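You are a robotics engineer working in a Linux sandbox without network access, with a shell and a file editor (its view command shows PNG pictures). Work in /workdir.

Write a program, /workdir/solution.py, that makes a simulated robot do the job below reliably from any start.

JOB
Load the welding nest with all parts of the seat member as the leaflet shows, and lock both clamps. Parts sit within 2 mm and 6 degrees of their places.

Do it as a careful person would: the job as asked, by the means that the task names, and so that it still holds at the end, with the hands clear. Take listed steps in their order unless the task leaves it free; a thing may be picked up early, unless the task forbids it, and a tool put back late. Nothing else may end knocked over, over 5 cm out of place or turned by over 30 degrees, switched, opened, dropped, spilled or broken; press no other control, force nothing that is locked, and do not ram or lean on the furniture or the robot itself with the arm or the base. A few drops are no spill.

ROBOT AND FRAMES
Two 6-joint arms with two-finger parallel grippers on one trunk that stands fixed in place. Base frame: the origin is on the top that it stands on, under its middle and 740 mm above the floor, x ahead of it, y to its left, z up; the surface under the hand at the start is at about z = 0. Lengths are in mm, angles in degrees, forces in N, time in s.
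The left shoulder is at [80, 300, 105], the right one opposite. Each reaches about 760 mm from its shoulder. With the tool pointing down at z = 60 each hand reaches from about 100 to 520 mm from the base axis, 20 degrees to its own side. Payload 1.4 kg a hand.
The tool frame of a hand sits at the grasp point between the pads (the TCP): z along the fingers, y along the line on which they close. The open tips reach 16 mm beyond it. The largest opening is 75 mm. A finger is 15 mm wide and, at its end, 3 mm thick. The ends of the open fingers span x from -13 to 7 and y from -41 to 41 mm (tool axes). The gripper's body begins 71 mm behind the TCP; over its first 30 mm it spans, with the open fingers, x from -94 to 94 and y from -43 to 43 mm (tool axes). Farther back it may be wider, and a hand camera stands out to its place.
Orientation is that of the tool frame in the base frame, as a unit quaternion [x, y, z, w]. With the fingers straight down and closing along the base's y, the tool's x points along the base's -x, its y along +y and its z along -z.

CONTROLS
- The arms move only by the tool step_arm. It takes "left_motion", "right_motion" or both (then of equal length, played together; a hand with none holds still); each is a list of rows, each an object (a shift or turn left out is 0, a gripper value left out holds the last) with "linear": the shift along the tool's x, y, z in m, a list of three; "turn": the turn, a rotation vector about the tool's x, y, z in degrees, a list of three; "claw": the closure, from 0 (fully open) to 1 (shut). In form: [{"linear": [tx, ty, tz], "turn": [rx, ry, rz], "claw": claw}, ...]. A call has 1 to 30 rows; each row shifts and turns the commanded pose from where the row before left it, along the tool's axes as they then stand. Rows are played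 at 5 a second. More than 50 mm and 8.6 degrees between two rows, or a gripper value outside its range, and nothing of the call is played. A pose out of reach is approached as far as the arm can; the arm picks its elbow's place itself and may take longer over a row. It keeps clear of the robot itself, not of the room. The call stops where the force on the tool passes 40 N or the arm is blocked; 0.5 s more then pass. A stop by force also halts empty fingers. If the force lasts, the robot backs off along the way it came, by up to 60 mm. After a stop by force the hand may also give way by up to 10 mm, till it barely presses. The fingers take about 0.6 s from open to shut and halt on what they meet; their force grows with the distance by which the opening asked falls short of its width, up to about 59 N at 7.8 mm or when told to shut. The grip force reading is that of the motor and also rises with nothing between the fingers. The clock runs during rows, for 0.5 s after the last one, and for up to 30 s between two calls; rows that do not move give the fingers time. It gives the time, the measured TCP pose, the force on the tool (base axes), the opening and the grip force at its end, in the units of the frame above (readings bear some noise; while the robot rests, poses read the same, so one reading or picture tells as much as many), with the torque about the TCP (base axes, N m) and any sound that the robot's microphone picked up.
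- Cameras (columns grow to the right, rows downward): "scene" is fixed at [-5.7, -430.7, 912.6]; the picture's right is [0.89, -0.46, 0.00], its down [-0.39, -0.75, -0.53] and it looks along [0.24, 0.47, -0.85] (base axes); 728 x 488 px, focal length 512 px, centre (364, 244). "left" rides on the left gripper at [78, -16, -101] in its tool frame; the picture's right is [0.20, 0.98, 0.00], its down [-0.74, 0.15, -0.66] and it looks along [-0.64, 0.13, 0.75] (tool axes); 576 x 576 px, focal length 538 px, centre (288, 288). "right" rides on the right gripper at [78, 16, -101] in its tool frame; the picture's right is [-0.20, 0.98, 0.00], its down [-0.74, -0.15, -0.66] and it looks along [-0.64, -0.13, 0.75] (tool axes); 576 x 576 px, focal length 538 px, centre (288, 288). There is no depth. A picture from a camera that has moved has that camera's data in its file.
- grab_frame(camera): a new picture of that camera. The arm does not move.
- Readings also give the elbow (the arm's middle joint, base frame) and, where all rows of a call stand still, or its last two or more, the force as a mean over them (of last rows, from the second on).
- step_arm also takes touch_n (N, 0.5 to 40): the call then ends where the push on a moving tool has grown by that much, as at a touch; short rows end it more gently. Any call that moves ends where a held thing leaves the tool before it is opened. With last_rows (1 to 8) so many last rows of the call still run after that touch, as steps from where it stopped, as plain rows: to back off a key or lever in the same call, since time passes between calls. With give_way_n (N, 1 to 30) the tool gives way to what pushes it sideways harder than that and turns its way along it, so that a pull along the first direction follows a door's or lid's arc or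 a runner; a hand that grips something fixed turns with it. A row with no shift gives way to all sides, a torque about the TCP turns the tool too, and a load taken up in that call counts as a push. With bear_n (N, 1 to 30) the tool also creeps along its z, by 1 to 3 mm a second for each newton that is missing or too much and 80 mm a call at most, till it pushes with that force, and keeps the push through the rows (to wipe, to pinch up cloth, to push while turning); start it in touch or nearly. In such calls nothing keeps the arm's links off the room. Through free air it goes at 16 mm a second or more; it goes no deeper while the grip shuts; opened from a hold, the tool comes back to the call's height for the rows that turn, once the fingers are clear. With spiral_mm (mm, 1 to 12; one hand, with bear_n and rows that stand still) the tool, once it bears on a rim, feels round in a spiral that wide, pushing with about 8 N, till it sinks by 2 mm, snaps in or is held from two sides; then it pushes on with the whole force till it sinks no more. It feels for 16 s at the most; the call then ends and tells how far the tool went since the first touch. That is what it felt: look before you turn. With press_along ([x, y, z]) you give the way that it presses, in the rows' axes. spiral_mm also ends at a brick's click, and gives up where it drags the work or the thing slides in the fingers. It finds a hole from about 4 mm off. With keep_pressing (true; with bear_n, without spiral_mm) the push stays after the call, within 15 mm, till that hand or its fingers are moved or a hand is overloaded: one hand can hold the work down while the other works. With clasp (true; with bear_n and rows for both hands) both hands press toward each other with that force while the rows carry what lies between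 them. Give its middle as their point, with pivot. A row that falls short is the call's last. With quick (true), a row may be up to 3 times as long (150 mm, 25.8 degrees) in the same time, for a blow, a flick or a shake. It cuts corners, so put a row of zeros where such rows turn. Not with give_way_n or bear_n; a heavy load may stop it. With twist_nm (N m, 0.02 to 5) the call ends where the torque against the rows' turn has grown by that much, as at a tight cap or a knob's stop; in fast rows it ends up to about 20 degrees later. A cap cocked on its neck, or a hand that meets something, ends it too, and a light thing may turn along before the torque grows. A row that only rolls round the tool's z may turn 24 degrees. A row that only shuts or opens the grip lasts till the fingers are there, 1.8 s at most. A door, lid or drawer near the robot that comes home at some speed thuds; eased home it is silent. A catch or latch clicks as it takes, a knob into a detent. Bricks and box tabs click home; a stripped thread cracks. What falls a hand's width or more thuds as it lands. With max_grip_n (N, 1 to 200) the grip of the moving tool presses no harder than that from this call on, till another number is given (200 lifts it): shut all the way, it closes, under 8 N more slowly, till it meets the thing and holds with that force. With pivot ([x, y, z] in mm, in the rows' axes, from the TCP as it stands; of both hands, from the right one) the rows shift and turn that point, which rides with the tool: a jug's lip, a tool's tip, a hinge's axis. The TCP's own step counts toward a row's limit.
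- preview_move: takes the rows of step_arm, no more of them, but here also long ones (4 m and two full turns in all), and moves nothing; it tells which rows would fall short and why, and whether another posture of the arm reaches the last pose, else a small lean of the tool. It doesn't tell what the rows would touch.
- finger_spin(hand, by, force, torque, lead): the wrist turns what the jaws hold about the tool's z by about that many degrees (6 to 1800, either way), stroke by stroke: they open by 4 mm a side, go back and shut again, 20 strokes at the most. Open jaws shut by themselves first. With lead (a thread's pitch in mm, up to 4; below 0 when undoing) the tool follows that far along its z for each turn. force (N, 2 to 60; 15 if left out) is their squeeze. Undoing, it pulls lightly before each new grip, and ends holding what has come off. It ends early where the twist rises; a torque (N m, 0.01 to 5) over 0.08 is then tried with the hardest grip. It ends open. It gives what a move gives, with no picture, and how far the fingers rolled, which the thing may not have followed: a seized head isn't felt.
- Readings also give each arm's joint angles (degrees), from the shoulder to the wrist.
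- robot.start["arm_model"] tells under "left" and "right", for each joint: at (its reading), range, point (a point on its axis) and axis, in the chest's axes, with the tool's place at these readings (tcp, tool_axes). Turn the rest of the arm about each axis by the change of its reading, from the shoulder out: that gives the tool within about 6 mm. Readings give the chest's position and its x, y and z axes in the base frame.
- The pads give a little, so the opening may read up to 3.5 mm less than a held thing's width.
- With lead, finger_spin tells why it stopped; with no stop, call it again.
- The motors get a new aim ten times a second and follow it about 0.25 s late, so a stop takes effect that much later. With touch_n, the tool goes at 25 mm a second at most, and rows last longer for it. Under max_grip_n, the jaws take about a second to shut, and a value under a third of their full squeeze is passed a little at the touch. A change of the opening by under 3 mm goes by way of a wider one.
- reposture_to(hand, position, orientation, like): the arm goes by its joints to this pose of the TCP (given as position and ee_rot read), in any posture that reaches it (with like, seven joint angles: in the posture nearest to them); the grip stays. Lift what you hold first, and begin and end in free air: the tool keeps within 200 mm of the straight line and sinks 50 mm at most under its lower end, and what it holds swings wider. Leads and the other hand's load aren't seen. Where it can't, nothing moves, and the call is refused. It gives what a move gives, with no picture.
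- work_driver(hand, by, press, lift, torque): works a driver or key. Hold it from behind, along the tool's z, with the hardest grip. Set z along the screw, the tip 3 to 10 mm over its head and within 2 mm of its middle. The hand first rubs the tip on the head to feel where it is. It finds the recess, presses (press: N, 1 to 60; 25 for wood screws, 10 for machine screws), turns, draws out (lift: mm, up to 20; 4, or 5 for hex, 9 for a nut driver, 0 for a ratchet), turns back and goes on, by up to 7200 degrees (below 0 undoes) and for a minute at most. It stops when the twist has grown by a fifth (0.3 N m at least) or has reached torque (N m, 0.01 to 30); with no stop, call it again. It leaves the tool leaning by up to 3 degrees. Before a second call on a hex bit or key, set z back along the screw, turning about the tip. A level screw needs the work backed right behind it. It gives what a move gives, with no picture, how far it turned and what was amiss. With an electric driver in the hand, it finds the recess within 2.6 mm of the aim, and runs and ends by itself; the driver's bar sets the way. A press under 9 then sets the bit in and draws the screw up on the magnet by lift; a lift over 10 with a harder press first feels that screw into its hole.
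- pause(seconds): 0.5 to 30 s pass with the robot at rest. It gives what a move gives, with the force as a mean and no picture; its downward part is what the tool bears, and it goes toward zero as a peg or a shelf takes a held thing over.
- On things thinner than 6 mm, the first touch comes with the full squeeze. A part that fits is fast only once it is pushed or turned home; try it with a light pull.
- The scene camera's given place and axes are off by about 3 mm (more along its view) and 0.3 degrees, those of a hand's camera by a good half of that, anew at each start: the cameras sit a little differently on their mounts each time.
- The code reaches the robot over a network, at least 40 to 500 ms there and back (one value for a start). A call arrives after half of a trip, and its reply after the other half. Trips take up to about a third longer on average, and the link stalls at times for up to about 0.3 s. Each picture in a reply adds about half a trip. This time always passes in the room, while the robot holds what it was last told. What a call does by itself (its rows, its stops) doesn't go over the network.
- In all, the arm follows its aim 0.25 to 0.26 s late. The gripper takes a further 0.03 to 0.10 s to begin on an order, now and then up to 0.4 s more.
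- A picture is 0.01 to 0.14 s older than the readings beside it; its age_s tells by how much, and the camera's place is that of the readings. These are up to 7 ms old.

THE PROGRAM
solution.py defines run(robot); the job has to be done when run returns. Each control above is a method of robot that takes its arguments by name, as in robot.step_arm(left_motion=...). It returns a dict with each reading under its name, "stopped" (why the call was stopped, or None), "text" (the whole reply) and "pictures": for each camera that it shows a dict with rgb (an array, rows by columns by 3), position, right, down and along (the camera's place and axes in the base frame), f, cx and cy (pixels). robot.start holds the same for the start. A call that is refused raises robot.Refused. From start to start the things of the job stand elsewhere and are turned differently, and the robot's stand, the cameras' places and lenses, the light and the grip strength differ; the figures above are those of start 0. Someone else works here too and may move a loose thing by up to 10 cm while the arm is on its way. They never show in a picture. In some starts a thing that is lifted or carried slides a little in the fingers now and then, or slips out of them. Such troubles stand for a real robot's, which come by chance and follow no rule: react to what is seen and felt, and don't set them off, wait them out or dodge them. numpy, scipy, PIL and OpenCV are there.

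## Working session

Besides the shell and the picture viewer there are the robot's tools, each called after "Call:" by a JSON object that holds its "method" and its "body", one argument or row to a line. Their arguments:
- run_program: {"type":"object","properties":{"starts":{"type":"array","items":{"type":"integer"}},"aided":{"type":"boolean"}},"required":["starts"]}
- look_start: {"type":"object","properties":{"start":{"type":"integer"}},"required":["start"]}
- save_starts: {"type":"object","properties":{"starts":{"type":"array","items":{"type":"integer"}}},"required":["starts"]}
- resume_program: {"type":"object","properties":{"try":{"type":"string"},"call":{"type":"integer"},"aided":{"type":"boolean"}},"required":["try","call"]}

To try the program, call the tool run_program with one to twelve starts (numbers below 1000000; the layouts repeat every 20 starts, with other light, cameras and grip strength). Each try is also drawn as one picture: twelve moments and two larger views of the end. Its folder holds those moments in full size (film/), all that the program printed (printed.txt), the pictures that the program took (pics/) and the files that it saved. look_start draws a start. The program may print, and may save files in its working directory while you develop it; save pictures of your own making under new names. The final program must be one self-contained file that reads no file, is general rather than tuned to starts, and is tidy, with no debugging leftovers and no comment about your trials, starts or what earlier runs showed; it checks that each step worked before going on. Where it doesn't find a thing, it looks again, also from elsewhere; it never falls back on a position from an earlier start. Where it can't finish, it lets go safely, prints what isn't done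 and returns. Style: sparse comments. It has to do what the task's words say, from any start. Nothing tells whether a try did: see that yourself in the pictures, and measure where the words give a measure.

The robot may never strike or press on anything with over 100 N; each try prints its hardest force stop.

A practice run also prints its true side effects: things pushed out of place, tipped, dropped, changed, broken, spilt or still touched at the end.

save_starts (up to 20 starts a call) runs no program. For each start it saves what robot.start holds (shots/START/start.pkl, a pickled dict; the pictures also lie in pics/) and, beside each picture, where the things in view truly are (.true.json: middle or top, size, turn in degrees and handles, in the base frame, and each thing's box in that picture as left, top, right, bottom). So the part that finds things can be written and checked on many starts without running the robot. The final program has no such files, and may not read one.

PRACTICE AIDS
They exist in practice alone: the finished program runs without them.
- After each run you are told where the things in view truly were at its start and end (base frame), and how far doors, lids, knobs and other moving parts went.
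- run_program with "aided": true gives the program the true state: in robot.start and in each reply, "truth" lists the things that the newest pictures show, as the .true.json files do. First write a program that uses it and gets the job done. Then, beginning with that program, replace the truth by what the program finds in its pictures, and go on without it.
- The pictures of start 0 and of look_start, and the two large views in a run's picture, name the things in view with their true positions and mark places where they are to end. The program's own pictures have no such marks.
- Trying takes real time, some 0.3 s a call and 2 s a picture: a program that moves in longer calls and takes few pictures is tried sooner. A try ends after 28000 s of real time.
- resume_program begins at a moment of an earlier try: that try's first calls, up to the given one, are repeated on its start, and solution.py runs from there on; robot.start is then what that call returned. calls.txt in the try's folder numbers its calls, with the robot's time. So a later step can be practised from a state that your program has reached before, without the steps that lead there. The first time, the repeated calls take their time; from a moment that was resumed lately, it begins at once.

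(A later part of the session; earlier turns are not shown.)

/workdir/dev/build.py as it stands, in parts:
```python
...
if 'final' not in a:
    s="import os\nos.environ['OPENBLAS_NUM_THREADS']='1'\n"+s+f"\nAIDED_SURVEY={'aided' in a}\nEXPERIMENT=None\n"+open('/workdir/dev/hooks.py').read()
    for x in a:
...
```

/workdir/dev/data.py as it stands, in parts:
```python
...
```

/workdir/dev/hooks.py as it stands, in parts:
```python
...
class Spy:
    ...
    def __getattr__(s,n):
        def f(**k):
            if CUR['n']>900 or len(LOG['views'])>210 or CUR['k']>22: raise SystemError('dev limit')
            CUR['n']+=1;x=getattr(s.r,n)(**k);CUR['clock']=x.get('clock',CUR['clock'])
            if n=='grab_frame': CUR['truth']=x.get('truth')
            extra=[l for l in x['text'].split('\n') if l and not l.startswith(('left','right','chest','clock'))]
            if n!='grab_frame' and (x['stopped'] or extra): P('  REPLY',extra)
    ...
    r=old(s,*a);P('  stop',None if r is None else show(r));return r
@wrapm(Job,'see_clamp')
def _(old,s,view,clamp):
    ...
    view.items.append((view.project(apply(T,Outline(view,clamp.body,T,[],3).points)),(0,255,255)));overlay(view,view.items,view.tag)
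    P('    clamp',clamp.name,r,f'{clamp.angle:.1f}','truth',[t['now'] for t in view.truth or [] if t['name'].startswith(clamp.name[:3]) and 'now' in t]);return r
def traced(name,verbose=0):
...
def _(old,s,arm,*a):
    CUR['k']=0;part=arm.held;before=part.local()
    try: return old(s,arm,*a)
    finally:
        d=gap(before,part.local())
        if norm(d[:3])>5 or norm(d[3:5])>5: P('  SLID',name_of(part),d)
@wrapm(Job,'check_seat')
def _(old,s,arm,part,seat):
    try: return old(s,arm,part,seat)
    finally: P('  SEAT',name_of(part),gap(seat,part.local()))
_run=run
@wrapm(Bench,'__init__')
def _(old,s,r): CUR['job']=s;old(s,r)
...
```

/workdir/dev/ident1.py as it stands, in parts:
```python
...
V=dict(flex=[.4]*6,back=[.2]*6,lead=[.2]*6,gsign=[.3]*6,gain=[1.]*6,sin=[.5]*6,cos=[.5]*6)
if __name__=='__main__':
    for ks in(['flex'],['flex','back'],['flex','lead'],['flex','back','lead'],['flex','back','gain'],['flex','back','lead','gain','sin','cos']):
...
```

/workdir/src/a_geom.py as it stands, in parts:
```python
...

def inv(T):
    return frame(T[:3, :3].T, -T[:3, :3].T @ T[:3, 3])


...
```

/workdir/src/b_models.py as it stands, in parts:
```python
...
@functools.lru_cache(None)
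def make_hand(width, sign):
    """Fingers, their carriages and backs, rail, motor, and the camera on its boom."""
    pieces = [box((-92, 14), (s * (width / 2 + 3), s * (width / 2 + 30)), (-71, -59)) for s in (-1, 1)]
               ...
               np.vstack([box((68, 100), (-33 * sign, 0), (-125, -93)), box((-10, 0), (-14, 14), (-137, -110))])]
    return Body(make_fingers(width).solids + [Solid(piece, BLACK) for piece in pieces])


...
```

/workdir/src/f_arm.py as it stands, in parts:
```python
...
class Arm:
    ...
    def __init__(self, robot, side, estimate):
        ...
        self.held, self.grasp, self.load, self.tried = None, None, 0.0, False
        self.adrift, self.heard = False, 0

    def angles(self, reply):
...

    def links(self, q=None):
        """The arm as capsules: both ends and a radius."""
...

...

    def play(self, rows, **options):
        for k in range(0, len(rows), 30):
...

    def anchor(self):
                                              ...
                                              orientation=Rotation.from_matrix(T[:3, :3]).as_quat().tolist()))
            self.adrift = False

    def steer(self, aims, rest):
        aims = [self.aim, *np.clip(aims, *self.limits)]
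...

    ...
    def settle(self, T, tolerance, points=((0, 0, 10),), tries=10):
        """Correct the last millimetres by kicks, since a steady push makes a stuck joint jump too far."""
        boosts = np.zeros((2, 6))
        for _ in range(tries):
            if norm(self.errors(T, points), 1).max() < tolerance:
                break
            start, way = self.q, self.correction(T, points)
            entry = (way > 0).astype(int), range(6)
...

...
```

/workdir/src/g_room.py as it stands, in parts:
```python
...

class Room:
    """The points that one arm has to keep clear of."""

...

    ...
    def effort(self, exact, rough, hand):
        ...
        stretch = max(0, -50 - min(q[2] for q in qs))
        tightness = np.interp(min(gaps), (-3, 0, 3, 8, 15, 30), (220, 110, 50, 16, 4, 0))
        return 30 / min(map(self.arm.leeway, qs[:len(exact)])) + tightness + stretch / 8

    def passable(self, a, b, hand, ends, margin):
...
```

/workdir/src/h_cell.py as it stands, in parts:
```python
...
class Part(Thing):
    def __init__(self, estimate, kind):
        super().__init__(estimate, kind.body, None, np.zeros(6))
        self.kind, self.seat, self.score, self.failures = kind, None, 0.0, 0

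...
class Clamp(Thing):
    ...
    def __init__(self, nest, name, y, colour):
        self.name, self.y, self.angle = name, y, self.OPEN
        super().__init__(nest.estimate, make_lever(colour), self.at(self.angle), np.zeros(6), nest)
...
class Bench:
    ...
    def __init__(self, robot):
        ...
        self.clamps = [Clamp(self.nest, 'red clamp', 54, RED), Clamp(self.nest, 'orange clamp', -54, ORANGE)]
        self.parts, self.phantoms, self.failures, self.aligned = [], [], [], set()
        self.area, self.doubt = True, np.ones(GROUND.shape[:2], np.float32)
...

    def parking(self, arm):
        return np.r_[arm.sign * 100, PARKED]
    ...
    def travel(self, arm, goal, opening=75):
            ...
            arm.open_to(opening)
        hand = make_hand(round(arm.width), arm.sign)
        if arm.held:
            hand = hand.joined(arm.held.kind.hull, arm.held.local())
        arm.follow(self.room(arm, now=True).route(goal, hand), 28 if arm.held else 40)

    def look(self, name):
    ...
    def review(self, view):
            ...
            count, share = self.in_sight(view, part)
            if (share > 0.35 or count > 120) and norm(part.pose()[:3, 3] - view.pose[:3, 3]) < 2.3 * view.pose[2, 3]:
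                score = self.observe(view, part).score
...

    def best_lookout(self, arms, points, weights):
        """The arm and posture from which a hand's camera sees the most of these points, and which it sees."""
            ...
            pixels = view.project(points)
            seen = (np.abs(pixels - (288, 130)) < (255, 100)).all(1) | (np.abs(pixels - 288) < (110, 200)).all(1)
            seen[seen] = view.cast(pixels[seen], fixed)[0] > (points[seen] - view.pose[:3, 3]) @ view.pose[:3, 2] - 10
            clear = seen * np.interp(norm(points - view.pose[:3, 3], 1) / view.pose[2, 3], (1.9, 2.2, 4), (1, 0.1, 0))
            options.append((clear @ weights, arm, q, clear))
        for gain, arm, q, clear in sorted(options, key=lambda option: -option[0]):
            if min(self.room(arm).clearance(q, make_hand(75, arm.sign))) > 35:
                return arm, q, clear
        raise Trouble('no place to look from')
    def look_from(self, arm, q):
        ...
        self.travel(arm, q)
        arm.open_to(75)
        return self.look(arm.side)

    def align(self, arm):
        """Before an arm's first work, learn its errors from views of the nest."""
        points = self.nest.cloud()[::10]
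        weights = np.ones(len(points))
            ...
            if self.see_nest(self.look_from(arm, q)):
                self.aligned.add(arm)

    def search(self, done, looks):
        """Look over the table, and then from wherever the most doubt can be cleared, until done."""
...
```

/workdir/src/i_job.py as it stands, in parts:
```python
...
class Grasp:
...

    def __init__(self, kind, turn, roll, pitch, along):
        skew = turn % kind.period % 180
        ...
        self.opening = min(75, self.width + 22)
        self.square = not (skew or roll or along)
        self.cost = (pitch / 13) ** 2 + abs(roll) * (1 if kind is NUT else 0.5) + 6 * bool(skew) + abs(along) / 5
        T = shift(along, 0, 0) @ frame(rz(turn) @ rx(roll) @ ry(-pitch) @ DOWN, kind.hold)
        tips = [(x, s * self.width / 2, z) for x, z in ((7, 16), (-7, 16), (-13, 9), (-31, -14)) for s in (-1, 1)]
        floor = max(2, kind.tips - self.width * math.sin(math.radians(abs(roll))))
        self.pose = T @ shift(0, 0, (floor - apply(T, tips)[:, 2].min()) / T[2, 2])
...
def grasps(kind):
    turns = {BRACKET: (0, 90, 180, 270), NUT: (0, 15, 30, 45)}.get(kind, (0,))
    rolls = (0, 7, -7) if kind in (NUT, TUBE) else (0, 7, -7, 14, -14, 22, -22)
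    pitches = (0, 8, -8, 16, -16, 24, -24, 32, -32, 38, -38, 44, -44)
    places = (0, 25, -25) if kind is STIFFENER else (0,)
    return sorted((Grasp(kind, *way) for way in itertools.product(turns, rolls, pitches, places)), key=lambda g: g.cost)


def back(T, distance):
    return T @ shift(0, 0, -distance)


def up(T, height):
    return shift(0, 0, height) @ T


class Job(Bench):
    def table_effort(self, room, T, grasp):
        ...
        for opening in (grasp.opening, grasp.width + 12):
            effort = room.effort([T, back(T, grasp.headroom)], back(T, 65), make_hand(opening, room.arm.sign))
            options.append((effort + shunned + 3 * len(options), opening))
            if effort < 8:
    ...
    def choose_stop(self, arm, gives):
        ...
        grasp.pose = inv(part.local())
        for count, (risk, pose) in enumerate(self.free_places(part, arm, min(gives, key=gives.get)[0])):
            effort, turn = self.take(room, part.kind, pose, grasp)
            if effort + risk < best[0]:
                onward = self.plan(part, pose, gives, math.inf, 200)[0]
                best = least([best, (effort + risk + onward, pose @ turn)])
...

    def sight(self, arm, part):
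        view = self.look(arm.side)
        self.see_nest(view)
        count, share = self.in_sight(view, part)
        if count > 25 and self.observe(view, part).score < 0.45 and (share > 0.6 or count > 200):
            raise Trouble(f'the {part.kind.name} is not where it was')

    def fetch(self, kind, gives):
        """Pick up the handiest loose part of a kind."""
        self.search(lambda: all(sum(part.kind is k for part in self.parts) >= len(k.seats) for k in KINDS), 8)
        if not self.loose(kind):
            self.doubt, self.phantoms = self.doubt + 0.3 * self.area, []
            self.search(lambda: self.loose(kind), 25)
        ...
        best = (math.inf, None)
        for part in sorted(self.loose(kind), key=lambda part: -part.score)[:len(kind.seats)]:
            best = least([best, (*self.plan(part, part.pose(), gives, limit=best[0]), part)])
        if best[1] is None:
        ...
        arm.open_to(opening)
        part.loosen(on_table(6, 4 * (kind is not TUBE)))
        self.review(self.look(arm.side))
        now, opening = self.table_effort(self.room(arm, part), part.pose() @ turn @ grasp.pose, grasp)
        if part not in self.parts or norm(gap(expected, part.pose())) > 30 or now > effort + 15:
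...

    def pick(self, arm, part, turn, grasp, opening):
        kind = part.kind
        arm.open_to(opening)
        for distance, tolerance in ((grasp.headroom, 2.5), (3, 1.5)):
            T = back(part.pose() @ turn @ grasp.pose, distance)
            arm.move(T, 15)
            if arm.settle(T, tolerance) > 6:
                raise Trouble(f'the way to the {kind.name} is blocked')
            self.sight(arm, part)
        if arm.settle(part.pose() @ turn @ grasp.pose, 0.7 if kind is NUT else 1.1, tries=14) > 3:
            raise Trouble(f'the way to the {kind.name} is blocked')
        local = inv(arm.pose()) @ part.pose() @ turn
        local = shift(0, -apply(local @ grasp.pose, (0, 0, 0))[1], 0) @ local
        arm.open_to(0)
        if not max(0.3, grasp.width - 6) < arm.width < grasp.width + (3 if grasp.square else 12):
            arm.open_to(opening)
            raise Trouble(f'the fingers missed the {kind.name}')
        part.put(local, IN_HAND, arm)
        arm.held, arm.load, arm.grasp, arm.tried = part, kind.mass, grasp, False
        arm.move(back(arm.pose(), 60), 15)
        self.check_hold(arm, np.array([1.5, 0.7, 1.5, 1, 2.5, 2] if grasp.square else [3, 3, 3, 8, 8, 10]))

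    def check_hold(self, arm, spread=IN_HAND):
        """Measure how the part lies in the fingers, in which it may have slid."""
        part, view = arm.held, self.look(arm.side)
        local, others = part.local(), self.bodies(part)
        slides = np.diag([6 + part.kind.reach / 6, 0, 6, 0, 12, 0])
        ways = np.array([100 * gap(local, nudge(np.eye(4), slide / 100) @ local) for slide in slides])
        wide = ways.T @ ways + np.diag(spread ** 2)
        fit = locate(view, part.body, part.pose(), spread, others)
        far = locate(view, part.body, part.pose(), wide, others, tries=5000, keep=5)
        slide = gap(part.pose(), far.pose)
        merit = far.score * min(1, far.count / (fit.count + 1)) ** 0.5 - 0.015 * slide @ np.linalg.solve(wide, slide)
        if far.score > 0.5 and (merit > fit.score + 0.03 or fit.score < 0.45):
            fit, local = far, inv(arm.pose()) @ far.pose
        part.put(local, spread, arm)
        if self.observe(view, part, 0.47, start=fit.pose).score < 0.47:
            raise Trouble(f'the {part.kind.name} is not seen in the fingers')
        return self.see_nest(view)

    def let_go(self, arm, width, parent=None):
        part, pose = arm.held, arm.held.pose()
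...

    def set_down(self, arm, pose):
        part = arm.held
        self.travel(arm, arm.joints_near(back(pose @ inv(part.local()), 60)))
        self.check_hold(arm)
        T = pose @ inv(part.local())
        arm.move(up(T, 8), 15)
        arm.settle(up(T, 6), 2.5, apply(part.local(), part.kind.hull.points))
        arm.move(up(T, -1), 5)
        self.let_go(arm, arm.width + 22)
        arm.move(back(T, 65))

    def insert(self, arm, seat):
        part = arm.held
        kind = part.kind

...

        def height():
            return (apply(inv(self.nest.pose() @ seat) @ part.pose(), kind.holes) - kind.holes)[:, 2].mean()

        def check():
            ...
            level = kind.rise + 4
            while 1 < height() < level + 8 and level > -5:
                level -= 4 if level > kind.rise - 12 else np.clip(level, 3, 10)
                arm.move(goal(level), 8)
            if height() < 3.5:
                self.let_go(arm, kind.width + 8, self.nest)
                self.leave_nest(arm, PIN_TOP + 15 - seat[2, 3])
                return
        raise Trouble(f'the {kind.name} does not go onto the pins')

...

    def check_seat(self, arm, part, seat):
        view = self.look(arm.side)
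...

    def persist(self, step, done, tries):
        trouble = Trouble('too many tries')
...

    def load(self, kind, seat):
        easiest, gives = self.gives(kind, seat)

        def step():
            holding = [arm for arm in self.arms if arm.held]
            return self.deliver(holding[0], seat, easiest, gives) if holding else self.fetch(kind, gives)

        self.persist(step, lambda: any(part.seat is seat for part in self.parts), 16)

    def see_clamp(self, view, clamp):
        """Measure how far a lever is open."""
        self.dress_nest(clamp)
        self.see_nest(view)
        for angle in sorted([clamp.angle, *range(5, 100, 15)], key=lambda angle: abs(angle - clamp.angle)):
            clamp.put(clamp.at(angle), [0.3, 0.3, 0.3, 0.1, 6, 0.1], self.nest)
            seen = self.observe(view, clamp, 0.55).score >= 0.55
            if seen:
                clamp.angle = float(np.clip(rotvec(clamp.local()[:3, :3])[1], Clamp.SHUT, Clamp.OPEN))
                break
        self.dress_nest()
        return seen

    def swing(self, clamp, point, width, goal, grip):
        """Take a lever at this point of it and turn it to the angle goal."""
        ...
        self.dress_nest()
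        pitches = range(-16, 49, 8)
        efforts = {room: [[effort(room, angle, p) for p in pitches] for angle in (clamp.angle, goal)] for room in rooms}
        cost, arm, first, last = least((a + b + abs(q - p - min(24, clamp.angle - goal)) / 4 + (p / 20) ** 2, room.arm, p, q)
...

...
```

```bash
cd /workdir; cat > dev/plan2.py <<'E'
from data import *
_g=Grasp.__init__
def gi(s,k,*a): _g(s,k,*a);s.desc=a
Grasp.__init__=gi
def job(n):
    s=Job(Still(n));s.nest.put(nest_of(n),np.zeros(6))
    for t in TRUTH[n]:
        if t['name']=='leaflet': s.leaflet.put(frame(rz(t['yaw']),(*t['centre'][:2],0)),np.zeros(6))
    for k,T in parts_of(n):
        s.parts.append(Part(s.estimate,k));s.parts[-1].put(T,np.zeros(6))
    return s
if __name__=='__main__':
  for n in eval(sys.argv[1]):
    s=job(n)
    for kind in KINDS:
        for p in [p for p in s.parts if p.kind is kind]:
            t=time.time();e,a,g,turn=s.plan(p,p.pose(),{},0)
            if e>8:
                d=''
                if a:
                    T=p.pose()@turn@g.pose;room=s.room(a,p);w=s.table_effort(room,T,g)[1]
                    H=make_hand(g.width,a.sign).joined(kind.hull,inv(T)@p.pose())
                    d=f"{a.side} {g.desc} w{w} q {a.joints(T).round()} open {[round(room.clearance(a.joints_near(back(T,x)),make_hand(w,a.sign))[0]) for x in (0,20,40,60)]} shut {[round(room.clearance(a.joints_near(back(T,x)),H)[0]) for x in (0,20,40,60,80)]}"
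                print(n,kind.name.split()[-1],(p.pose()-s.nest.pose())[:2,3].round(),f'e{e:.0f} {time.time()-t:.0f}s',d)
        s.parts=[p for p in s.parts if p.kind is not kind]
E
python3 dev/plan2.py "range(20)"
```

```text
0 bracket [184. 106.] e10 0s left (90, 0, -8, 0) w24 q [  -2.   46.  -24.   65.   -7. -108.] open [30, 32, 43, 51] shut [27, 24, 17, 19, 22]
0 nut [191. -48.] e12 1s right (0, 0, -32, 0) w41 q [ 25.  67. -54.  69.  31. 103.] open [18, 25, 26, 29] shut [20, 25, 29, 22, 25]
3 tube [134.   5.] e56 4s left (0, 7, 24, 0) w30 q [ -4.  35. -10.  72.  24. -93.] open [5, 7, 11, 4] shut [5, 7, 12, 4, 2]
3 stiffener [208.  89.] e12 1s left (0, 0, -16, 25) w56 q [ 25.  42. -19.  65. -16. -93.] open [17, 26, 30, 31] shut [20, 26, 34, 35, 37]
4 stiffener [187. 130.] e16 1s left (0, -14, 0, 0) w56 q [ 23.  53. -40.  73. -14. -15.] open [16, 16, 16, 15] shut [16, 16, 16, 15, 24]
4 nut [-149.  -34.] e8 1s left (0, 0, 0, 0) w31 q [-40. -34.  63.  62.  -0.  78.] open [16, 16, 16, 25] shut [18, 18, 22, 27, 31]
4 nut [148. -39.] e59 3s left (45, 0, -8, 0) w44 q [  1.  46. -24.  74.  -6. -40.] open [3, 4, 4, 4] shut [-4, 1, 1, 2, 1]
5 nut [184.  50.] e17 2s left (0, 0, -38, 0) w41 q [ 25.  55. -28.  76. -36. -67.] open [16, 20, 26, 28] shut [18, 21, 26, 24, 28]
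6 nut [157. -16.] e50 3s left (15, 7, 0, 0) w34 q [-13.  50. -34.  78.   4. -54.] open [6, 8, 11, 13] shut [6, 8, 11, 13, 15]
7 tube [140.  51.] e29 3s left (0, 0, -38, 0) w30 q [ -36.   67.  -54.   61.  -36. -114.] open [13, 15, 16, 16] shut [13, 15, 10, 10, 17]
7 bracket [-129.   -3.] e9 1s right (90, 0, -8, 0) w24 q [ 64. -13.  53.  51.  -8. -94.] open [25, 25, 37, 50] shut [22, 24, 28, 46, 50]
8 tube [142. -42.] e48 3s left (0, 0, -38, 0) w30 q [-26.  44. -10.  70.  36.  67.] open [5, 10, 11, 12] shut [6, 10, 9, 5, 15]
8 bracket [197.  72.] e15 1s left (90, 0, 8, 0) w24 q [  3.  46. -27.  63.  -1.   3.] open [13, 13, 19, 20] shut [13, 13, 14, 11, 8]
8 nut [  16. -151.] e22 9s left (30, 0, 0, 0) w44 q [-36.  18.  18.  54.  -0.  56.] open [9, 12, 31, 37] shut [6, 8, 28, 32, 42]
9 stiffener [337. 226.] e11 0s left (0, 0, 38, 0) w56 q [ 17.  66. -63.  56. -24.  34.] open [60, 60, 60, 60] shut [60, 60, 60, 60, 60]
10 bracket [-186. -243.] e24 2s right (270, 0, 8, 0) w14 q [-51. -33.  61.  60.   8. -65.] open [10, 12, 18, 27] shut [1, 12, 18, 28, 30]
11 channel [-221.  199.] e12 1s left (0, 0, -8, 0) w56 q [-117.  -12.   52.   56.    6.   53.] open [13, 19, 21, 21] shut [14, 14, 21, 21, 21]
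11 tube [174. -56.] e11 3s right (0, 0, -32, 0) w40 q [ 9. 41. -8. 63. 32. 79.] open [19, 21, 23, 23] shut [19, 23, 17, 23, 27]
12 tube [153. -81.] e9 3s left (0, 0, -16, 0) w40 q [-23.  40. -14.  69.  15.  75.] open [14, 20, 21, 23] shut [14, 20, 14, 18, 22]
14 tube [161. -14.] e22 4s left (0, 7, 8, 0) w40 q [-14.  45. -28.  76.  10. -70.] open [11, 13, 13, 15] shut [7, 13, 12, 8, 6]
14 stiffener [204. 129.] e10 0s left (0, -14, 0, 0) w56 q [ 11.  50. -35.  69. -14. -20.] open [29, 29, 29, 29] shut [29, 29, 29, 29, 31]
16 bracket [-135. -296.] e11 0s right (90, 0, -16, 0) w24 q [  4. -14.  57.  60.  11.  41.] open [24, 25, 29, 37] shut [27, 30, 33, 43, 43]
16 nut [153.  33.] e24 3s left (0, -7, -38, 0) w41 q [ -4.  55. -28.  75. -37. -58.] open [15, 17, 18, 19] shut [11, 16, 17, 17, 12]
17 tube [181. -26.] e32 5s left (0, 0, 0, 0) w30 q [ -5.  31.  -4.  62.  -0. -70.] open [6, 9, 22, 23] shut [12, 12, 15, 15, 15]
18 tube [137.  49.] e44 3s right (0, -7, 8, 0) w40 q [ 22.  40. -20.  66. -10.  33.] open [5, 6, 5, 5] shut [-3, -3, -3, -8, -8]
```

```bash
cd /workdir; cp -r src tmp/src_v2; python3 - <<'E'
import sys;sys.path.insert(0,'/workdir/dev');from ed import *
sub('i_job.py','def __init__(self, kind, turn, roll, pitch, along):','def __init__(self, kind, turn, roll, pitch, along, shallow):',
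'self.square = not (skew or roll or along)','self.square = not (skew or roll or along or shallow)',
'+ abs(along) / 5\n','+ abs(along) / 5 + shallow / 2\n',
'floor = max(2, kind.tips - self','floor = max(2, kind.tips + shallow - self',
"    places = (0, 25, -25) if kind is STIFFENER else (0,)\n    return sorted((Grasp(kind, *way) for way in itertools.product(turns, rolls, pitches, places)), key=lambda g: g.cost)",
"    places = (0, 25, -25) if kind is STIFFENER else (0,)\n    ways = itertools.product(turns, rolls, pitches, places, (0, 9) if kind is TUBE else (0,))\n    return sorted((Grasp(kind, *way) for way in ways), key=lambda grasp: grasp.cost)",
'make_hand(opening, room.arm.sign))\n            options','make_hand(opening, room.arm.sign, grasp.width))\n            options')
sub('b_models.py','def make_hand(width, sign):\n    """Fingers, their carriages and backs, rail, motor, and the camera on its boom."""',
'def make_hand(width, sign, shut=None):\n    """Fingers (also where they shut to), their carriages and backs, rail, motor, and the camera on its boom."""',
'    return Body(make_fingers(width).solids + [Solid(piece, BLACK) for piece in pieces])',
'    fingers = make_fingers(width).solids + (make_fingers(shut).solids if shut else [])\n    return Body(fingers + [Solid(piece, BLACK) for piece in pieces])')
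E
python3 dev/plan2.py "[3,4,6,7,8,10,14,16,17,18]" | grep "tube\|nut\|^10"; sed -i 's/rolls = (0, 7, -7) if/rolls = (0, 7, -7, 14, -14) if/' src/i_job.py; echo; python3 dev/plan2.py "[3,4,6,8,18]" | grep "tube\|nut"
```

```text
3 tube [134.   5.] e56 10s left (0, 7, 24, 0, 0) w30 q [ -4.  35. -10.  72.  24. -93.] open [5, 7, 11, 4] shut [5, 7, 12, 4, 2]
4 nut [-149.  -34.] e8 1s left (0, 0, 0, 0, 0) w31 q [-40. -34.  63.  62.  -0.  78.] open [16, 16, 16, 25] shut [18, 18, 22, 27, 31]
4 nut [148. -39.] e63 4s left (0, 7, -8, 0, 0) w31 q [  1.  48. -29.  80.  -3. -55.] open [4, 7, 7, 8] shut [4, 6, 5, 6, 3]
6 nut [157. -16.] e50 4s left (15, 7, 0, 0, 0) w34 q [-13.  50. -34.  78.   4. -54.] open [6, 8, 11, 13] shut [6, 8, 11, 13, 15]
7 tube [140.  51.] e26 8s left (0, 0, -38, 0, 9) w40 q [ -35.   66.  -54.   63.  -36. -113.] open [14, 15, 17, 17] shut [14, 15, 10, 9, 17]
8 tube [142. -42.] e34 8s left (0, 0, -38, 0, 9) w30 q [-27.  44. -12.  73.  35.  66.] open [8, 10, 12, 14] shut [10, 10, 9, 6, 16]
8 nut [  16. -151.] e22 11s left (30, 0, 0, 0, 0) w44 q [-36.  18.  18.  54.  -0.  56.] open [9, 12, 31, 37] shut [6, 8, 28, 32, 42]
10 bracket [-186. -243.] e24 2s right (270, 0, 8, 0, 0) w14 q [-51. -33.  61.  60.   8. -65.] open [10, 12, 18, 27] shut [1, 12, 18, 28, 30]
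14 tube [161. -14.] e20 9s left (0, 0, 8, 0, 9) w40 q [-13.  37. -17.  66.   7. -70.] open [10, 13, 14, 16] shut [9, 13, 14, 12, 10]
16 nut [153.  33.] e25 4s left (0, -7, -38, 0, 0) w41 q [ -4.  55. -28.  75. -37. -58.] open [15, 17, 18, 19] shut [11, 16, 17, 17, 12]
17 tube [181. -26.] e24 12s left (0, 7, 8, 0, 9) w40 q [-12.  33. -10.  63.  10. -31.] open [9, 12, 12, 14] shut [7, 12, 11, 8, 6]
18 tube [137.  49.] e116 8s right (0, 0, -32, 0, 9) w30 q [ 38.  48. -24.  78. -30. -66.] open [1, 6, 9, 11] shut [5, 6, 9, 5, 13]

3 tube [134.   5.] e56 16s left (0, 7, 24, 0, 0) w30 q [ -4.  35. -10.  72.  24. -93.] open [5, 7, 11, 4] shut [5, 7, 12, 4, 2]
4 nut [-149.  -34.] e8 1s left (0, 0, 0, 0, 0) w31 q [-40. -34.  63.  62.  -0.  78.] open [16, 16, 16, 25] shut [18, 18, 22, 27, 31]
4 nut [148. -39.] e63 6s left (0, 7, -8, 0, 0) w31 q [  1.  48. -29.  80.  -3. -55.] open [4, 7, 7, 8] shut [4, 6, 5, 6, 3]
6 nut [157. -16.] e50 6s left (15, 7, 0, 0, 0) w34 q [-13.  50. -34.  78.   4. -54.] open [6, 8, 11, 13] shut [6, 8, 11, 13, 15]
8 tube [142. -42.] e34 13s left (0, 0, -38, 0, 9) w30 q [-27.  44. -12.  73.  35.  66.] open [8, 10, 12, 14] shut [10, 10, 9, 6, 16]
8 nut [  16. -151.] e22 14s left (30, 0, 0, 0, 0) w44 q [-36.  18.  18.  54.  -0.  56.] open [9, 12, 31, 37] shut [6, 8, 28, 32, 42]
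18 tube [137.  49.] e35 13s left (0, -14, -44, 0, 9) w30 q [ -34.   62.  -41.   47.  -42. -100.] open [13, 14, 15, 17] shut [13, 14, 13, 12, 21]
```

```bash
cd /workdir; python3 - <<'E'
import sys;sys.path.insert(0,'/workdir/dev');from ed import *
# arm
sub('f_arm.py',"        self.adrift, self.heard = False, 0\n","        self.adrift = False\n")
between('f_arm.py','    def play(self','    def steer(','''    def call(self, control, **arguments):
        try:
            reply = control(**arguments)
        except self.robot.Refused as refusal:
            raise Trouble(str(refusal)) from refusal
        self.read(reply)
        if reply['stopped']:
            self.aim, self.adrift = self.q.copy(), True
            raise Trouble(reply['stopped'])

    def play(self, rows, **options):
        for k in range(0, len(rows), 30):
            self.call(self.robot.step_arm, **{self.side + '_motion': rows[k:k + 30]}, **options)

    def anchor(self):
        """Rows are relative and their errors add up, so command the aim outright now and then."""
        T, self.adrift = chain(self.aim)[0], False
        try:
            self.call(self.robot.reposture_to, hand=self.side, position=(self.base + T[:3, 3]).tolist(),
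                      orientation=Rotation.from_matrix(T[:3, :3]).as_quat().tolist(), like=self.posture)
        except Trouble:
            if self.adrift:
                raise

''')
sub('f_arm.py','''        boosts = np.zeros((2, 6))
        for _ in range(tries):
            if norm(self.errors(T, points), 1).max() < tolerance:
                break
''','''        boosts, misses = np.zeros((2, 6)), [math.inf] * 6
        for _ in range(tries):
            misses.append(norm(self.errors(T, points), 1).max())
            if misses[-1] < tolerance or np.ptp(misses[-6:]) < 0.3:
                break
''',"    def links(self, q=None):",'''    def hand(self):
        hand = make_hand(round(self.width), self.sign)
        return hand.joined(self.held.kind.hull, self.held.local()) if self.held else hand

    def links(self, q=None):''')
sub('g_room.py','''        tightness = np.interp(min(gaps), (-3, 0, 3, 8, 15, 30), (220, 110, 50, 16, 4, 0))
        return 30 / min(map(self.arm.leeway, qs[:len(exact)])) + tightness + stretch / 8
''','''        return 30 / min(map(self.arm.leeway, qs[:len(exact)])) + tightness(min(gaps)) + stretch / 8

    def way_out(self):
        """The clearest way back along the fingers, veering aside where that helps."""
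        T, hand, best = self.arm.pose(), self.arm.hand(), (math.inf, [None])
        for veer, yaw in [(0, 0), *itertools.product((10, 22, 40), range(0, 360, 30))]:
            if best[0] > veer:
                path = [self.arm.joints_near(shift(*rz(yaw) @ (share * veer, 0, 0)) @ back(T, distance))
                        for share, distance in ((0.25, 10), (0.6, 20), (0.9, 32), (1, 46), (1, 62))]
                if all(q is not None for q in path):
                    best = least([best, (veer + sum(tightness(self.clearance(q, hand)[0]) for q in path), path)])
        return best[1]
''','class Room:','''def tightness(clearance):
    return np.interp(clearance, (-15, -3, 0, 3, 8, 15, 30), (600, 220, 110, 50, 16, 4, 0))


class Room:''')
sub('i_job.py','''def back(T, distance):
    return T @ shift(0, 0, -distance)


def up(T, height):
    return shift(0, 0, height) @ T


''','','T = shift(along, 0, 0) @','T = shift(along, 0, shallow) @',
'rolls = (0, 7, -7, 14, -14) if kind in (NUT, TUBE) else (0, 7, -7, 14, -14, 22, -22)','rolls = (0, 7, -7, 14, -14, 22, -22)[:{NUT: 3, TUBE: 5}.get(kind)]')
sub('a_geom.py','def inv(T):','''def back(T, distance):
    return T @ shift(0, 0, -distance)


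def up(T, height):
    return shift(0, 0, height) @ T


def inv(T):''')
sub('h_cell.py','''        hand = make_hand(round(arm.width), arm.sign)
        if arm.held:
            hand = hand.joined(arm.held.kind.hull, arm.held.local())
        arm.follow(self.room(arm, now=True).route(goal, hand), 28 if arm.held else 40)
''','''        arm.follow(self.room(arm, now=True).route(goal, arm.hand()), 28 if arm.held else 40)
        arm.anchor()
''','self.aligned = [], [], [], set()','self.aligned = [], [], [], []','self.aligned.add(arm)','self.aligned.append(arm)',
'''            seen = (np.abs(pixels - (288, 130)) < (255, 100)).all(1) | (np.abs(pixels - 288) < (110, 200)).all(1)
''','''            seen = (np.abs(pixels - (288, 130)) < (255, 100)).all(1)
            seen |= (np.abs(pixels - 288) < (0 if arm.held else 110, 200)).all(1)
''','''        arm.open_to(75)
        return self.look(arm.side)
''','''        if not arm.held:
            arm.open_to(75)
        return self.look(arm.side)

    def views_of(self, arms, points, count=3):
        """Views of these points, each from a new place."""
        weights, visited = np.ones(len(points)), []
        for _ in range(count):
            arm, q, clear = self.best_lookout(arms, points, weights, visited)
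            weights *= 1 - 0.7 * clear
            visited.append(q)
            yield self.look_from(arm, q)
''','def best_lookout(self, arms, points, weights):','def best_lookout(self, arms, points, weights, visited=()):',
'''            if min(self.room(arm).clearance(q, make_hand(75, arm.sign))) > 35:
''','''            hand = arm.hand() if arm.held else make_hand(75, arm.sign)
            if all(norm(q - old) > 20 for old in visited) and min(self.room(arm).clearance(q, hand)) > 35:
''')
between('h_cell.py','        points = self.nest.cloud()[::10]','    def search(','''        if arm not in self.aligned and any(map(self.see_nest, self.views_of([arm], self.nest.cloud()[::10]))):
            self.aligned.append(arm)

    def see_lever(self, view, clamp):
        """Measure how far a clamp is open."""
        self.dress_nest(clamp)
        self.see_nest(view)
        for angle in sorted([clamp.angle, *range(5, 100, 15)], key=lambda angle: abs(angle - clamp.angle)):
            clamp.put(clamp.at(angle), [0.3, 0.3, 0.3, 0.1, 6, 0.1], self.nest)
            if self.in_sight(view, clamp)[0] > 25 and self.observe(view, clamp, 0.55).score >= 0.55:
                angle = rotvec(clamp.local()[:3, :3])[1]
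                clamp.angle, clamp.sure = Clamp.OPEN if angle > 92 else max(angle, Clamp.SHUT), True
                break
        self.dress_nest()

    def check_levers(self):
        """Look at the levers that a hand may have moved."""
        doubtful = [clamp for clamp in self.clamps if not clamp.sure]
        if doubtful:
            points = [apply(self.nest.pose() @ c.at(angle), c.body.cloud[::20]) for c in doubtful for angle in (c.angle, 45)]
            for view in self.views_of(self.holding() or self.aligned or self.arms, np.vstack(points)):
                for clamp in doubtful:
                    self.see_lever(view, clamp)
                if all(clamp.sure for clamp in doubtful):
                    break

    def doubt_levers(self, arm):
        for clamp in self.clamps:
            lever = apply(inv(arm.pose()) @ self.nest.pose() @ clamp.at(clamp.angle), clamp.body.cloud)
            clamp.sure &= arm.hand().distance(lever).min() > (70 if arm.adrift else 15)

''')
sub('h_cell.py','self.name, self.y, self.angle = name, y, self.OPEN','self.name, self.y, self.angle, self.sure = name, y, self.OPEN, False',
'    def parking(self, arm):','''    def holding(self):
        return [arm for arm in self.arms if arm.held]

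    def parking(self, arm):''',
'self.kind, self.seat, self.score, self.failures = kind, None, 0.0, 0','self.kind, self.seat, self.score = kind, None, 0.0')

between('i_job.py','    def sight(self','    def fetch(','''    def sight(self, arm, part):
        view = self.look(arm.side)
        self.see_nest(view)
        count, share = self.in_sight(view, part)
        if count > 25:
            score = self.observe(view, part).score
            part.score = score if share > 0.6 or count > 120 else max(score, part.score)
        if part.score < 0.52:
            self.forget(part)
            raise Trouble(f'the {part.kind.name} is not where it was')

''')
sub('i_job.py','''        part.loosen(on_table(6, 4 * (kind is not TUBE)))
''','''        part.loosen(on_table(6, 4 * (kind is not TUBE)))
        part.score = 0.0
''')
between('i_job.py','    def pick(self','    def let_go(','''    def pick(self, arm, part, turn, grasp, opening):
        kind = part.kind
        arm.open_to(opening)
        for distance, tolerance in ((grasp.headroom, 2.5), (3, 1.5), (0, 0.8 if kind is NUT else 1.2)):
            T = back(part.pose() @ turn @ grasp.pose, distance)
            if distance:
                arm.move(T, 15)
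            if arm.settle(T, tolerance) > (6 if distance else 3 if kind is NUT else 4.5):
                raise Trouble(f'the way to the {kind.name} is blocked')
            if distance:
                self.sight(arm, part)
        self.doubt_levers(arm)
        local, on_pins = inv(arm.pose()) @ part.pose() @ turn, part.pose()[2, 3] > 25
        local = shift(0, -apply(local @ grasp.pose, (0, 0, 0))[1], 0) @ local
        arm.open_to(0)
        if not max(0.3, grasp.width - 6) < arm.width < grasp.width + (3 if grasp.square else 12):
            arm.open_to(opening)
            raise Trouble(f'the fingers missed the {kind.name}')
        part.put(local, [1.5, 0.7, 1.5, 1, 2.5, 2] if grasp.square else [3, 3, 3, 8, 8, 10], arm)
        arm.held, arm.load, arm.grasp, arm.tried = part, kind.mass, grasp, False
        if on_pins:
            arm.move(up(arm.pose(), PIN_TOP + 15 - part.pose()[2, 3]), 8)
        else:
            arm.follow(self.room(arm).way_out(), 17)
        self.observe(self.look(arm.side), part)

    def check_hold(self, arm):
        """Measure how the part lies in the fingers, in which it may have slid; False if it is not seen."""
        part, view = arm.held, self.look(arm.side)
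        local, others = part.local(), self.bodies(part)
        self.see_nest(view)
        fit = locate(view, part.body, part.pose(), IN_HAND, others)
        for scale in (1, 2):
            slides = scale * np.diag([6 + part.kind.reach / 6, 0, 6, 0, 12, 0])
            ways = np.array([100 * gap(local, nudge(np.eye(4), slide / 100) @ local) for slide in slides])
            wide = ways.T @ ways + np.diag(IN_HAND ** 2) * scale ** 4
            far = locate(view, part.body, part.pose(), wide, others, tries=5000 * scale ** 2, keep=5)
            slide = gap(part.pose(), far.pose)
            merit = far.score * min(1, far.count / (fit.count + 1)) ** 0.5 - 0.015 * slide @ np.linalg.solve(wide, slide)
            if far.score > 0.52 and merit > fit.score + 0.03:
                fit, local = far, inv(arm.pose()) @ far.pose
            if fit.score > 0.47:
                part.put(local, IN_HAND, arm)
                self.observe(view, part, 0.4, start=fit.pose)
                return True
        return False

''')
between('i_job.py','    def set_down(self','    def insert(','''    def set_down(self, arm, pose):
        part = arm.held
        self.travel(arm, arm.joints_near(back(pose @ inv(part.local()), 60)))
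        seen = self.check_hold(arm)
        T = pose @ inv(part.local())
        arm.move(up(T, 8), 15)
        arm.settle(up(T, 6), 2.5, apply(part.local(), part.kind.hull.points))
        arm.move(up(T, -1), 5)
        self.let_go(arm, arm.width + 22)
        if not seen:
            self.forget(part)
        arm.move(back(T, 65))

''')
sub('i_job.py','''            self.check_hold(arm)
            if arm.joints(goal(0), 0.5) is None or arm.joints(goal(kind.rise), 0.5) is None:
''','''            if not self.check_hold(arm) or any(arm.joints(goal(level), 0.5) is None for level in (0, kind.rise)):
''','''            if height() < 3.5:
                self.let_go(arm, kind.width + 8, self.nest)
                self.leave_nest(arm, PIN_TOP + 15 - seat[2, 3])
                return
''','''            self.check_hold(arm)
            if np.abs(heights()).max() < 4.5:
                self.let_go(arm, kind.width + 8, seat)
                self.leave_nest(arm, PIN_TOP + 15 - seat[2, 3])
                return
            arm.move(up(arm.pose(), kind.rise + 6 - heights().min()), 12)
''','''        def height():
            return (apply(inv(self.nest.pose() @ seat) @ part.pose(), kind.holes) - kind.holes)[:, 2].mean()
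''','''        def heights():
            return (apply(inv(self.nest.pose() @ seat) @ part.pose(), kind.holes) - kind.holes)[:, 2]
''','while 1 < height() < level','while 1 < heights().mean() < level')
E
sed -n '/def let_go/,/def set_down/p' src/i_job.py
```

```text
    def let_go(self, arm, width, parent=None):
        part, pose = arm.held, arm.held.pose()
        arm.held, arm.load = None, 0.0
        if parent:
            part.put(inv(parent.pose()) @ pose, PLAY, parent)
        else:
            part.put(frame(rz(yaw_of(pose)), pose[:3, 3] * (1, 1, 0)), on_table(3, 3))
        arm.open_to(width)

    def set_down(self, arm, pose):
```

```bash
cd /workdir; for k in channel tube stiffener pressing bracket nut; do echo -n "$k: "; grep -h -B1 "SEAT $k" runs/01[69]_*/log.txt | grep " see " | awk '{print $6"/"$7}' | sort | head -12 | tr '\n' ' '; echo; done; grep -h "clamp .* clamp" runs/019_start[68]/log.txt | cut -c1-100 | head -16
```

```text
channel: 0.70/n77 0.73/n81 0.74/n83 0.76/n78 0.76/n82 0.76/n82 0.79/n66 0.80/n80 
tube: 0.65/n67 0.65/n83 0.66/n55 0.66/n58 0.66/n72 0.67/n67 0.67/n81 0.68/n80 0.69/n63 0.70/n84 0.79/n83 0.80/n54 
stiffener: 0.74/n38 0.77/n39 0.77/n40 0.78/n98 0.79/n45 0.80/n44 0.80/n66 0.81/n73 
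pressing: 0.64/n96 0.66/n101 0.66/n104 0.67/n74 0.68/n54 0.68/n92 0.71/n90 
bracket: 0.55/n233 0.62/n179 0.64/n184 0.65/n208 0.66/n230 0.67/n224 0.67/n227 0.67/n232 0.68/n207 0.68/n228 0.69/n211 0.73/n189 
nut: 0.63/n100 0.71/n64 0.71/n98 0.72/n81 0.73/n86 0.73/n92 0.73/n99 0.74/n73 0.74/n97 0.75/n93 0.76/n107 0.76/n86 
[642 t1300 c165]     clamp red clamp True 98.0 truth [98.0]
[652 t1326 c166]     clamp red clamp True 47.5 truth [47.6]
[654 t1330 c167]     clamp red clamp True 47.0 truth [47.6]
[667 t1357 c167]     clamp red clamp True 25.4 truth [26.2]
[670 t1363 c168]     clamp red clamp True 24.2 truth [26.2]
[683 t1388 c168]     clamp red clamp True -3.0 truth [-0.2]
[686 t1394 c169]     clamp orange clamp True 96.4 truth [96.2]
[699 t1424 c170]     clamp orange clamp True 36.9 truth [37.9]
[702 t1430 c170]     clamp orange clamp True 32.7 truth [37.9]
[717 t1458 c171]     clamp orange clamp True -1.8 truth [-0.2]
[625 t1026 c171]     clamp red clamp True 97.8 truth [98.0]
[634 t1050 c172]     clamp red clamp True 53.9 truth [54.1]
[636 t1053 c172]     clamp red clamp True 52.9 truth [54.1]
[646 t1074 c173]     clamp red clamp True 29.5 truth [30.3]
[649 t1078 c173]     clamp red clamp True 26.9 truth [30.3]
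[659 t1096 c174]     clamp red clamp True -2.3 truth [-0.2]
```

```bash
cd /workdir; python3 - <<'E'
import sys;sys.path.insert(0,'/workdir/dev');from ed import *
between('i_job.py','    def let_go(self','    def set_down(','''    def let_go(self, arm, width, seat=None):
        part, pose = arm.held, arm.held.pose()
        arm.held, arm.load = None, 0.0
        part.seat, part.sure = seat, False
        if seat is None:
            part.put(frame(rz(yaw_of(pose)), pose[:3, 3] * (1, 1, 0)), on_table(3, 3))
        else:
            part.put(seat, PLAY, self.nest)
        self.dress_nest()
        arm.open_to(width)

''')
sub('i_job.py','''                self.let_go(arm, kind.width + 8, seat)
                self.leave_nest(arm, PIN_TOP + 15 - seat[2, 3])
''','')
between('i_job.py','    def check_seat(self','    def persist(','''    def check_seat(self, part, views):
        """See that a loaded part sits in its place. If not, it counts as loose again."""
        seat, askew = part.seat, None
        self.dress_nest(part)
        try:
            for view in itertools.chain(views, self.views_of(self.aligned or self.arms, part.cloud())):
                self.see_nest(view)
                for spread in (PLAY, PLAY * (3, 3, 10, 8, 8, 3)):
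                    part.put(seat, spread, self.nest)
                    if self.in_sight(view, part)[0] > 20 and self.observe(view, part).score > 0.5:
                        part.sure = askew is None and part.kind.apart(seat, part.local()) < 6
                        break
        finally:
            self.dress_nest()

''')
E
```

```text
(no output)
```

```bash
cd /workdir; python3 - <<'E'
import sys;sys.path.insert(0,'/workdir/dev');from ed import *
between('i_job.py','    def check_seat(self','    def persist(','''    def check_seat(self, part, *views):
        """See that a loaded part sits in its place. If not, it counts as loose again."""
        seat, askew = part.seat, Fit(None, 0.6)
        for view in itertools.chain(views, self.views_of(self.aligned or self.arms, part.cloud())):
            self.dress_nest(part)
            self.see_nest(view)
            part.put(seat, PLAY, self.nest)
            if self.in_sight(view, part)[0] > 20:
                seen = self.observe(view, part).score > 0.5
                part.sure = seen and part.kind.apart(seat, part.local()) < 3.5 + part.kind.reach / 50
                if not part.sure:
                    fit = locate(view, part.body, up(part.pose(), 10), (4, 4, 12, 6, 6, 6), self.bodies(part), tries=8000)
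                    askew = max(askew, fit, key=lambda fit: fit.score)
            self.dress_nest()
            if part.sure:
                return
        part.seat = None
        self.dress_nest()
        if askew.pose is None:
            self.forget(part)
        else:
            part.put(askew.pose, PLAY)
        raise Trouble(f'the {part.kind.name} does not sit in its place')

    def deliver(self, arm, seat, easiest, gives):
        """Load the held part if it is well held for that, else put it down for another grasp."""
        part, kind = arm.held, arm.held.kind
        square = max(abs((part.local() @ turn)[1, 1]) for turn in kind.turns) > 0.985
        effort, target = self.give(self.room(arm), kind, seat, inv(part.local()))
        if not square or arm.tried or self.ajar() or effort / 2 > easiest + 50:
            self.set_down(arm, self.choose_stop(arm, gives))
            return
        arm.tried = True
        self.insert(arm, target)
        self.let_go(arm, kind.width + 8, seat)
        self.leave_nest(arm, PIN_TOP + 15 - seat[2, 3])
        self.check_seat(part, self.look(arm.side))

    def ajar(self):
        return [clamp for clamp in self.clamps if clamp.angle < Clamp.OPEN]

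    def recover(self):
        """Get the hands clear after a step went wrong, and notice a lost part."""
        for arm in self.arms:
            self.doubt_levers(arm, 70)
            with contextlib.suppress(Trouble):
                if arm.held:
                    arm.play([{}] * 5)
                    if arm.width < max(0.3, arm.grasp.width - 11):
                        self.forget(arm.held)
                        arm.held, arm.load = None, 0.0
                if arm.held and arm.adrift:
                    arm.move(up(arm.pose(), 30), 10)
                elif arm.adrift or arm.pose()[2, 3] < 65:
                    arm.move(back(arm.pose(), 45), 15)

''')
between('i_job.py','    def load(self','    def swing(','''    def load(self, kind, seat):
        easiest, gives = self.gives(kind, seat)

        def seated():
            return [part for part in self.parts if part.seat is seat]

        def step():
            self.check_levers()
            if self.holding():
                self.deliver(self.holding()[0], seat, easiest, gives)
            elif seated():
                self.check_seat(seated()[0])
            elif self.ajar():
                self.turn_lever(self.ajar()[0], Clamp.OPEN)
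            else:
                self.fetch(kind, gives)

        self.persist(step, lambda: any(part.sure for part in seated()), 24)

''')
sub('i_job.py','abs(q - p - min(24, clamp.angle - goal))','abs(q - p - np.clip(sweep, -24, 24))',
'pitches = range(-16, 49, 8)','pitches, sweep = range(-16, 49, 8), clamp.angle - goal',
'2 + int((clamp.angle - goal) / 3)','2 + int(abs(sweep) / 3)',
'''        self.see_clamp(self.look(arm.side), clamp)
        for distance''','''        self.see_lever(self.look(arm.side), clamp)
        if abs(clamp.angle - goal - sweep) > 12:
            raise Trouble(f'the {clamp.name} has moved')
        clamp.sure = False
        for distance''','clamp.angle = max(goal, -3)','clamp.angle = np.clip(goal, Clamp.SHUT, Clamp.OPEN)')
between('i_job.py','''        self.see_clamp(self.look(arm.side), clamp)

    def lock''','    def survey(','''        self.see_lever(self.look(arm.side), clamp)

    def turn_lever(self, clamp, goal):
        """The handle can be reached only near the shut end, so the rest of the way goes by the clamp's arm."""
        if goal == Clamp.SHUT and clamp.angle < 45:
            self.swing(clamp, (0, 0, 78), 18, -12, 200)
        elif clamp.angle < 22:
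            self.swing(clamp, (0, 0, 78), 18, 40, 200)
        else:
            self.swing(clamp, (-78, 0, 0), 11, 28 if goal == Clamp.SHUT else 104, 8)

    def lock(self):
        def unlocked():
            return [clamp for clamp in self.clamps if clamp.angle > 5]

        def step():
            self.check_levers()
            if unlocked():
                self.turn_lever(unlocked()[0], Clamp.SHUT)
                for clamp in self.clamps:
                    clamp.sure &= bool(unlocked())

        self.persist(step, lambda: not unlocked() and all(clamp.sure for clamp in self.clamps), 16)

''')
between('i_job.py','        for clamp in self.clamps:\n            self.lock(clamp)',None,'''        self.lock()

    def withdraw(self):
        """Put down what is held and get the hands clear."""
        for _, arm in itertools.product(range(3), self.arms):
            try:
                if arm.held:
                    self.set_down(arm, self.choose_stop(arm, {}))
                arm.open_to(max(arm.width, 30))
                self.park(arm)
            except Trouble:
                self.recover()

    def undone(self):
        loaded = [part.kind for part in self.parts if part.sure]
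        missing = [f'{len(kind.seats) - loaded.count(kind)} x {kind.name} not loaded'
                   for kind in KINDS if loaded.count(kind) < len(kind.seats)]
        return missing + [f'{clamp.name} not seen locked' for clamp in self.clamps if clamp.angle > 5 or not clamp.sure]


def run(robot):
    job = Job(robot)
    try:
        job.work()
        print('All parts are loaded and both clamps are locked.')
    except Trouble as trouble:
        print(f'Not finished, as {trouble}: {", ".join(job.undone())}.')
    job.withdraw()
''')
sub('i_job.py','self.free_places(part, arm, min(gives, key=gives.get)[0])','self.free_places(part, arm, min(gives, key=gives.get, default=[arm])[0])',
'onward = self.plan(part, pose, gives, math.inf, 200)[0]','onward = self.plan(part, pose, gives, math.inf, 200 * bool(gives))[0]',
'''        for part in sorted(self.loose(kind), key=lambda part: -part.score)[:len(kind.seats)]:
''','''        raised = [part for part in self.loose(kind) if part.pose()[2, 3] > 25]
        for part in raised or sorted(self.loose(kind), key=lambda part: -part.score)[:len(kind.seats)]:
''','self.doubt_levers(arm)\n','self.doubt_levers(arm, 15)\n')
sub('h_cell.py','def doubt_levers(self, arm):\n        for clamp in self.clamps:','def doubt_levers(self, arm, within):\n        for clamp in self.clamps:','> (70 if arm.adrift else 15)','> within',
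'self.kind, self.seat, self.score = kind, None, 0.0','self.kind, self.seat, self.score, self.sure = kind, None, 0.0, False',
"            if (share > 0.35 or count > 120) and norm(part.pose()[:3, 3] - view.pose[:3, 3]) < 2.3 * view.pose[2, 3]:",
"            steep = norm(part.pose()[:3, 3] - view.pose[:3, 3]) < 2.3 * view.pose[2, 3]\n            if (share > 0.35 or count > 120) and steep and (close or part.pose()[2, 3] < 25):")
sub('/workdir/dev/hooks.py',"('left','right','chest','clock')","('left','right','chest','clock','stops so')","@wrapm(Job,'see_clamp')","@wrapm(Job,'see_lever')","clamp.name,r,","clamp.name,clamp.sure,",
'''def _(old,s,arm,part,seat):
    try: return old(s,arm,part,seat)
''','''def _(old,s,part,*views):
    seat=part.seat
    try: return old(s,part,*views)
''','''    try: return old(s,arm,*a)
    finally:
''','''    try:
        r=old(s,arm,*a)
        if not r: P('  NOTE unseen in hand')
        return r
    finally:
''',"CUR['n']>900 or len(LOG['views'])>210","CUR['n']>1100 or len(LOG['views'])>260",
"_run=run\n",'''@wrapm(Arm,'anchor')
def _(old,s):
    T=s.pose();old(s);P('      anchor',s.pose()[:3,3]-T[:3,3])
@wrapm(Arm,'call')
def _(old,s,c,**k):
    try: return old(s,c,**k)
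    except Trouble as e:
        if e.__cause__: P('  NOTE refused',e)
        raise
_run=run
''')
E
python3 dev/build.py; python3 dev/plan2.py "[3,7,8,18]" | grep "tube"; head -30 dev/dry.py
```

```text
1961 lines
3 tube [134.   5.] e56 16s left (0, 7, 24, 0, 0) w30 q [ -4.  35. -10.  72.  24. -93.] open [5, 7, 11, 4] shut [5, 7, 12, 4, 2]
7 tube [140.  51.] e29 14s left (0, 0, -38, 0, 0) w30 q [ -36.   67.  -54.   61.  -36. -114.] open [13, 15, 16, 16] shut [13, 15, 10, 10, 17]
8 tube [142. -42.] e44 13s left (0, 0, -44, 0, 9) w30 q [-27.  46. -13.  75.  41.  63.] open [7, 10, 11, 13] shut [9, 10, 11, 10, 19]
18 tube [137.  49.] e49 15s left (0, -14, -44, 0, 9) w40 q [ -35.   63.  -43.   47.  -42. -101.] open [7, 7, 9, 10] shut [7, 7, 9, 11, 21]
import sys,pickle; sys.path.insert(0,'/workdir/dev'); sys.path.insert(0,'/workdir')
import solution,io,contextlib
class R:
    start=pickle.load(open(f'/workdir/shots/{sys.argv[1]}/start.pkl','rb'))
    def step_arm(s,**k): return s.start
    def grab_frame(s,**k): return s.start
    def pause(s,**k): return s.start
with contextlib.redirect_stdout(io.StringIO()): solution.run(R())
print('ok')
```

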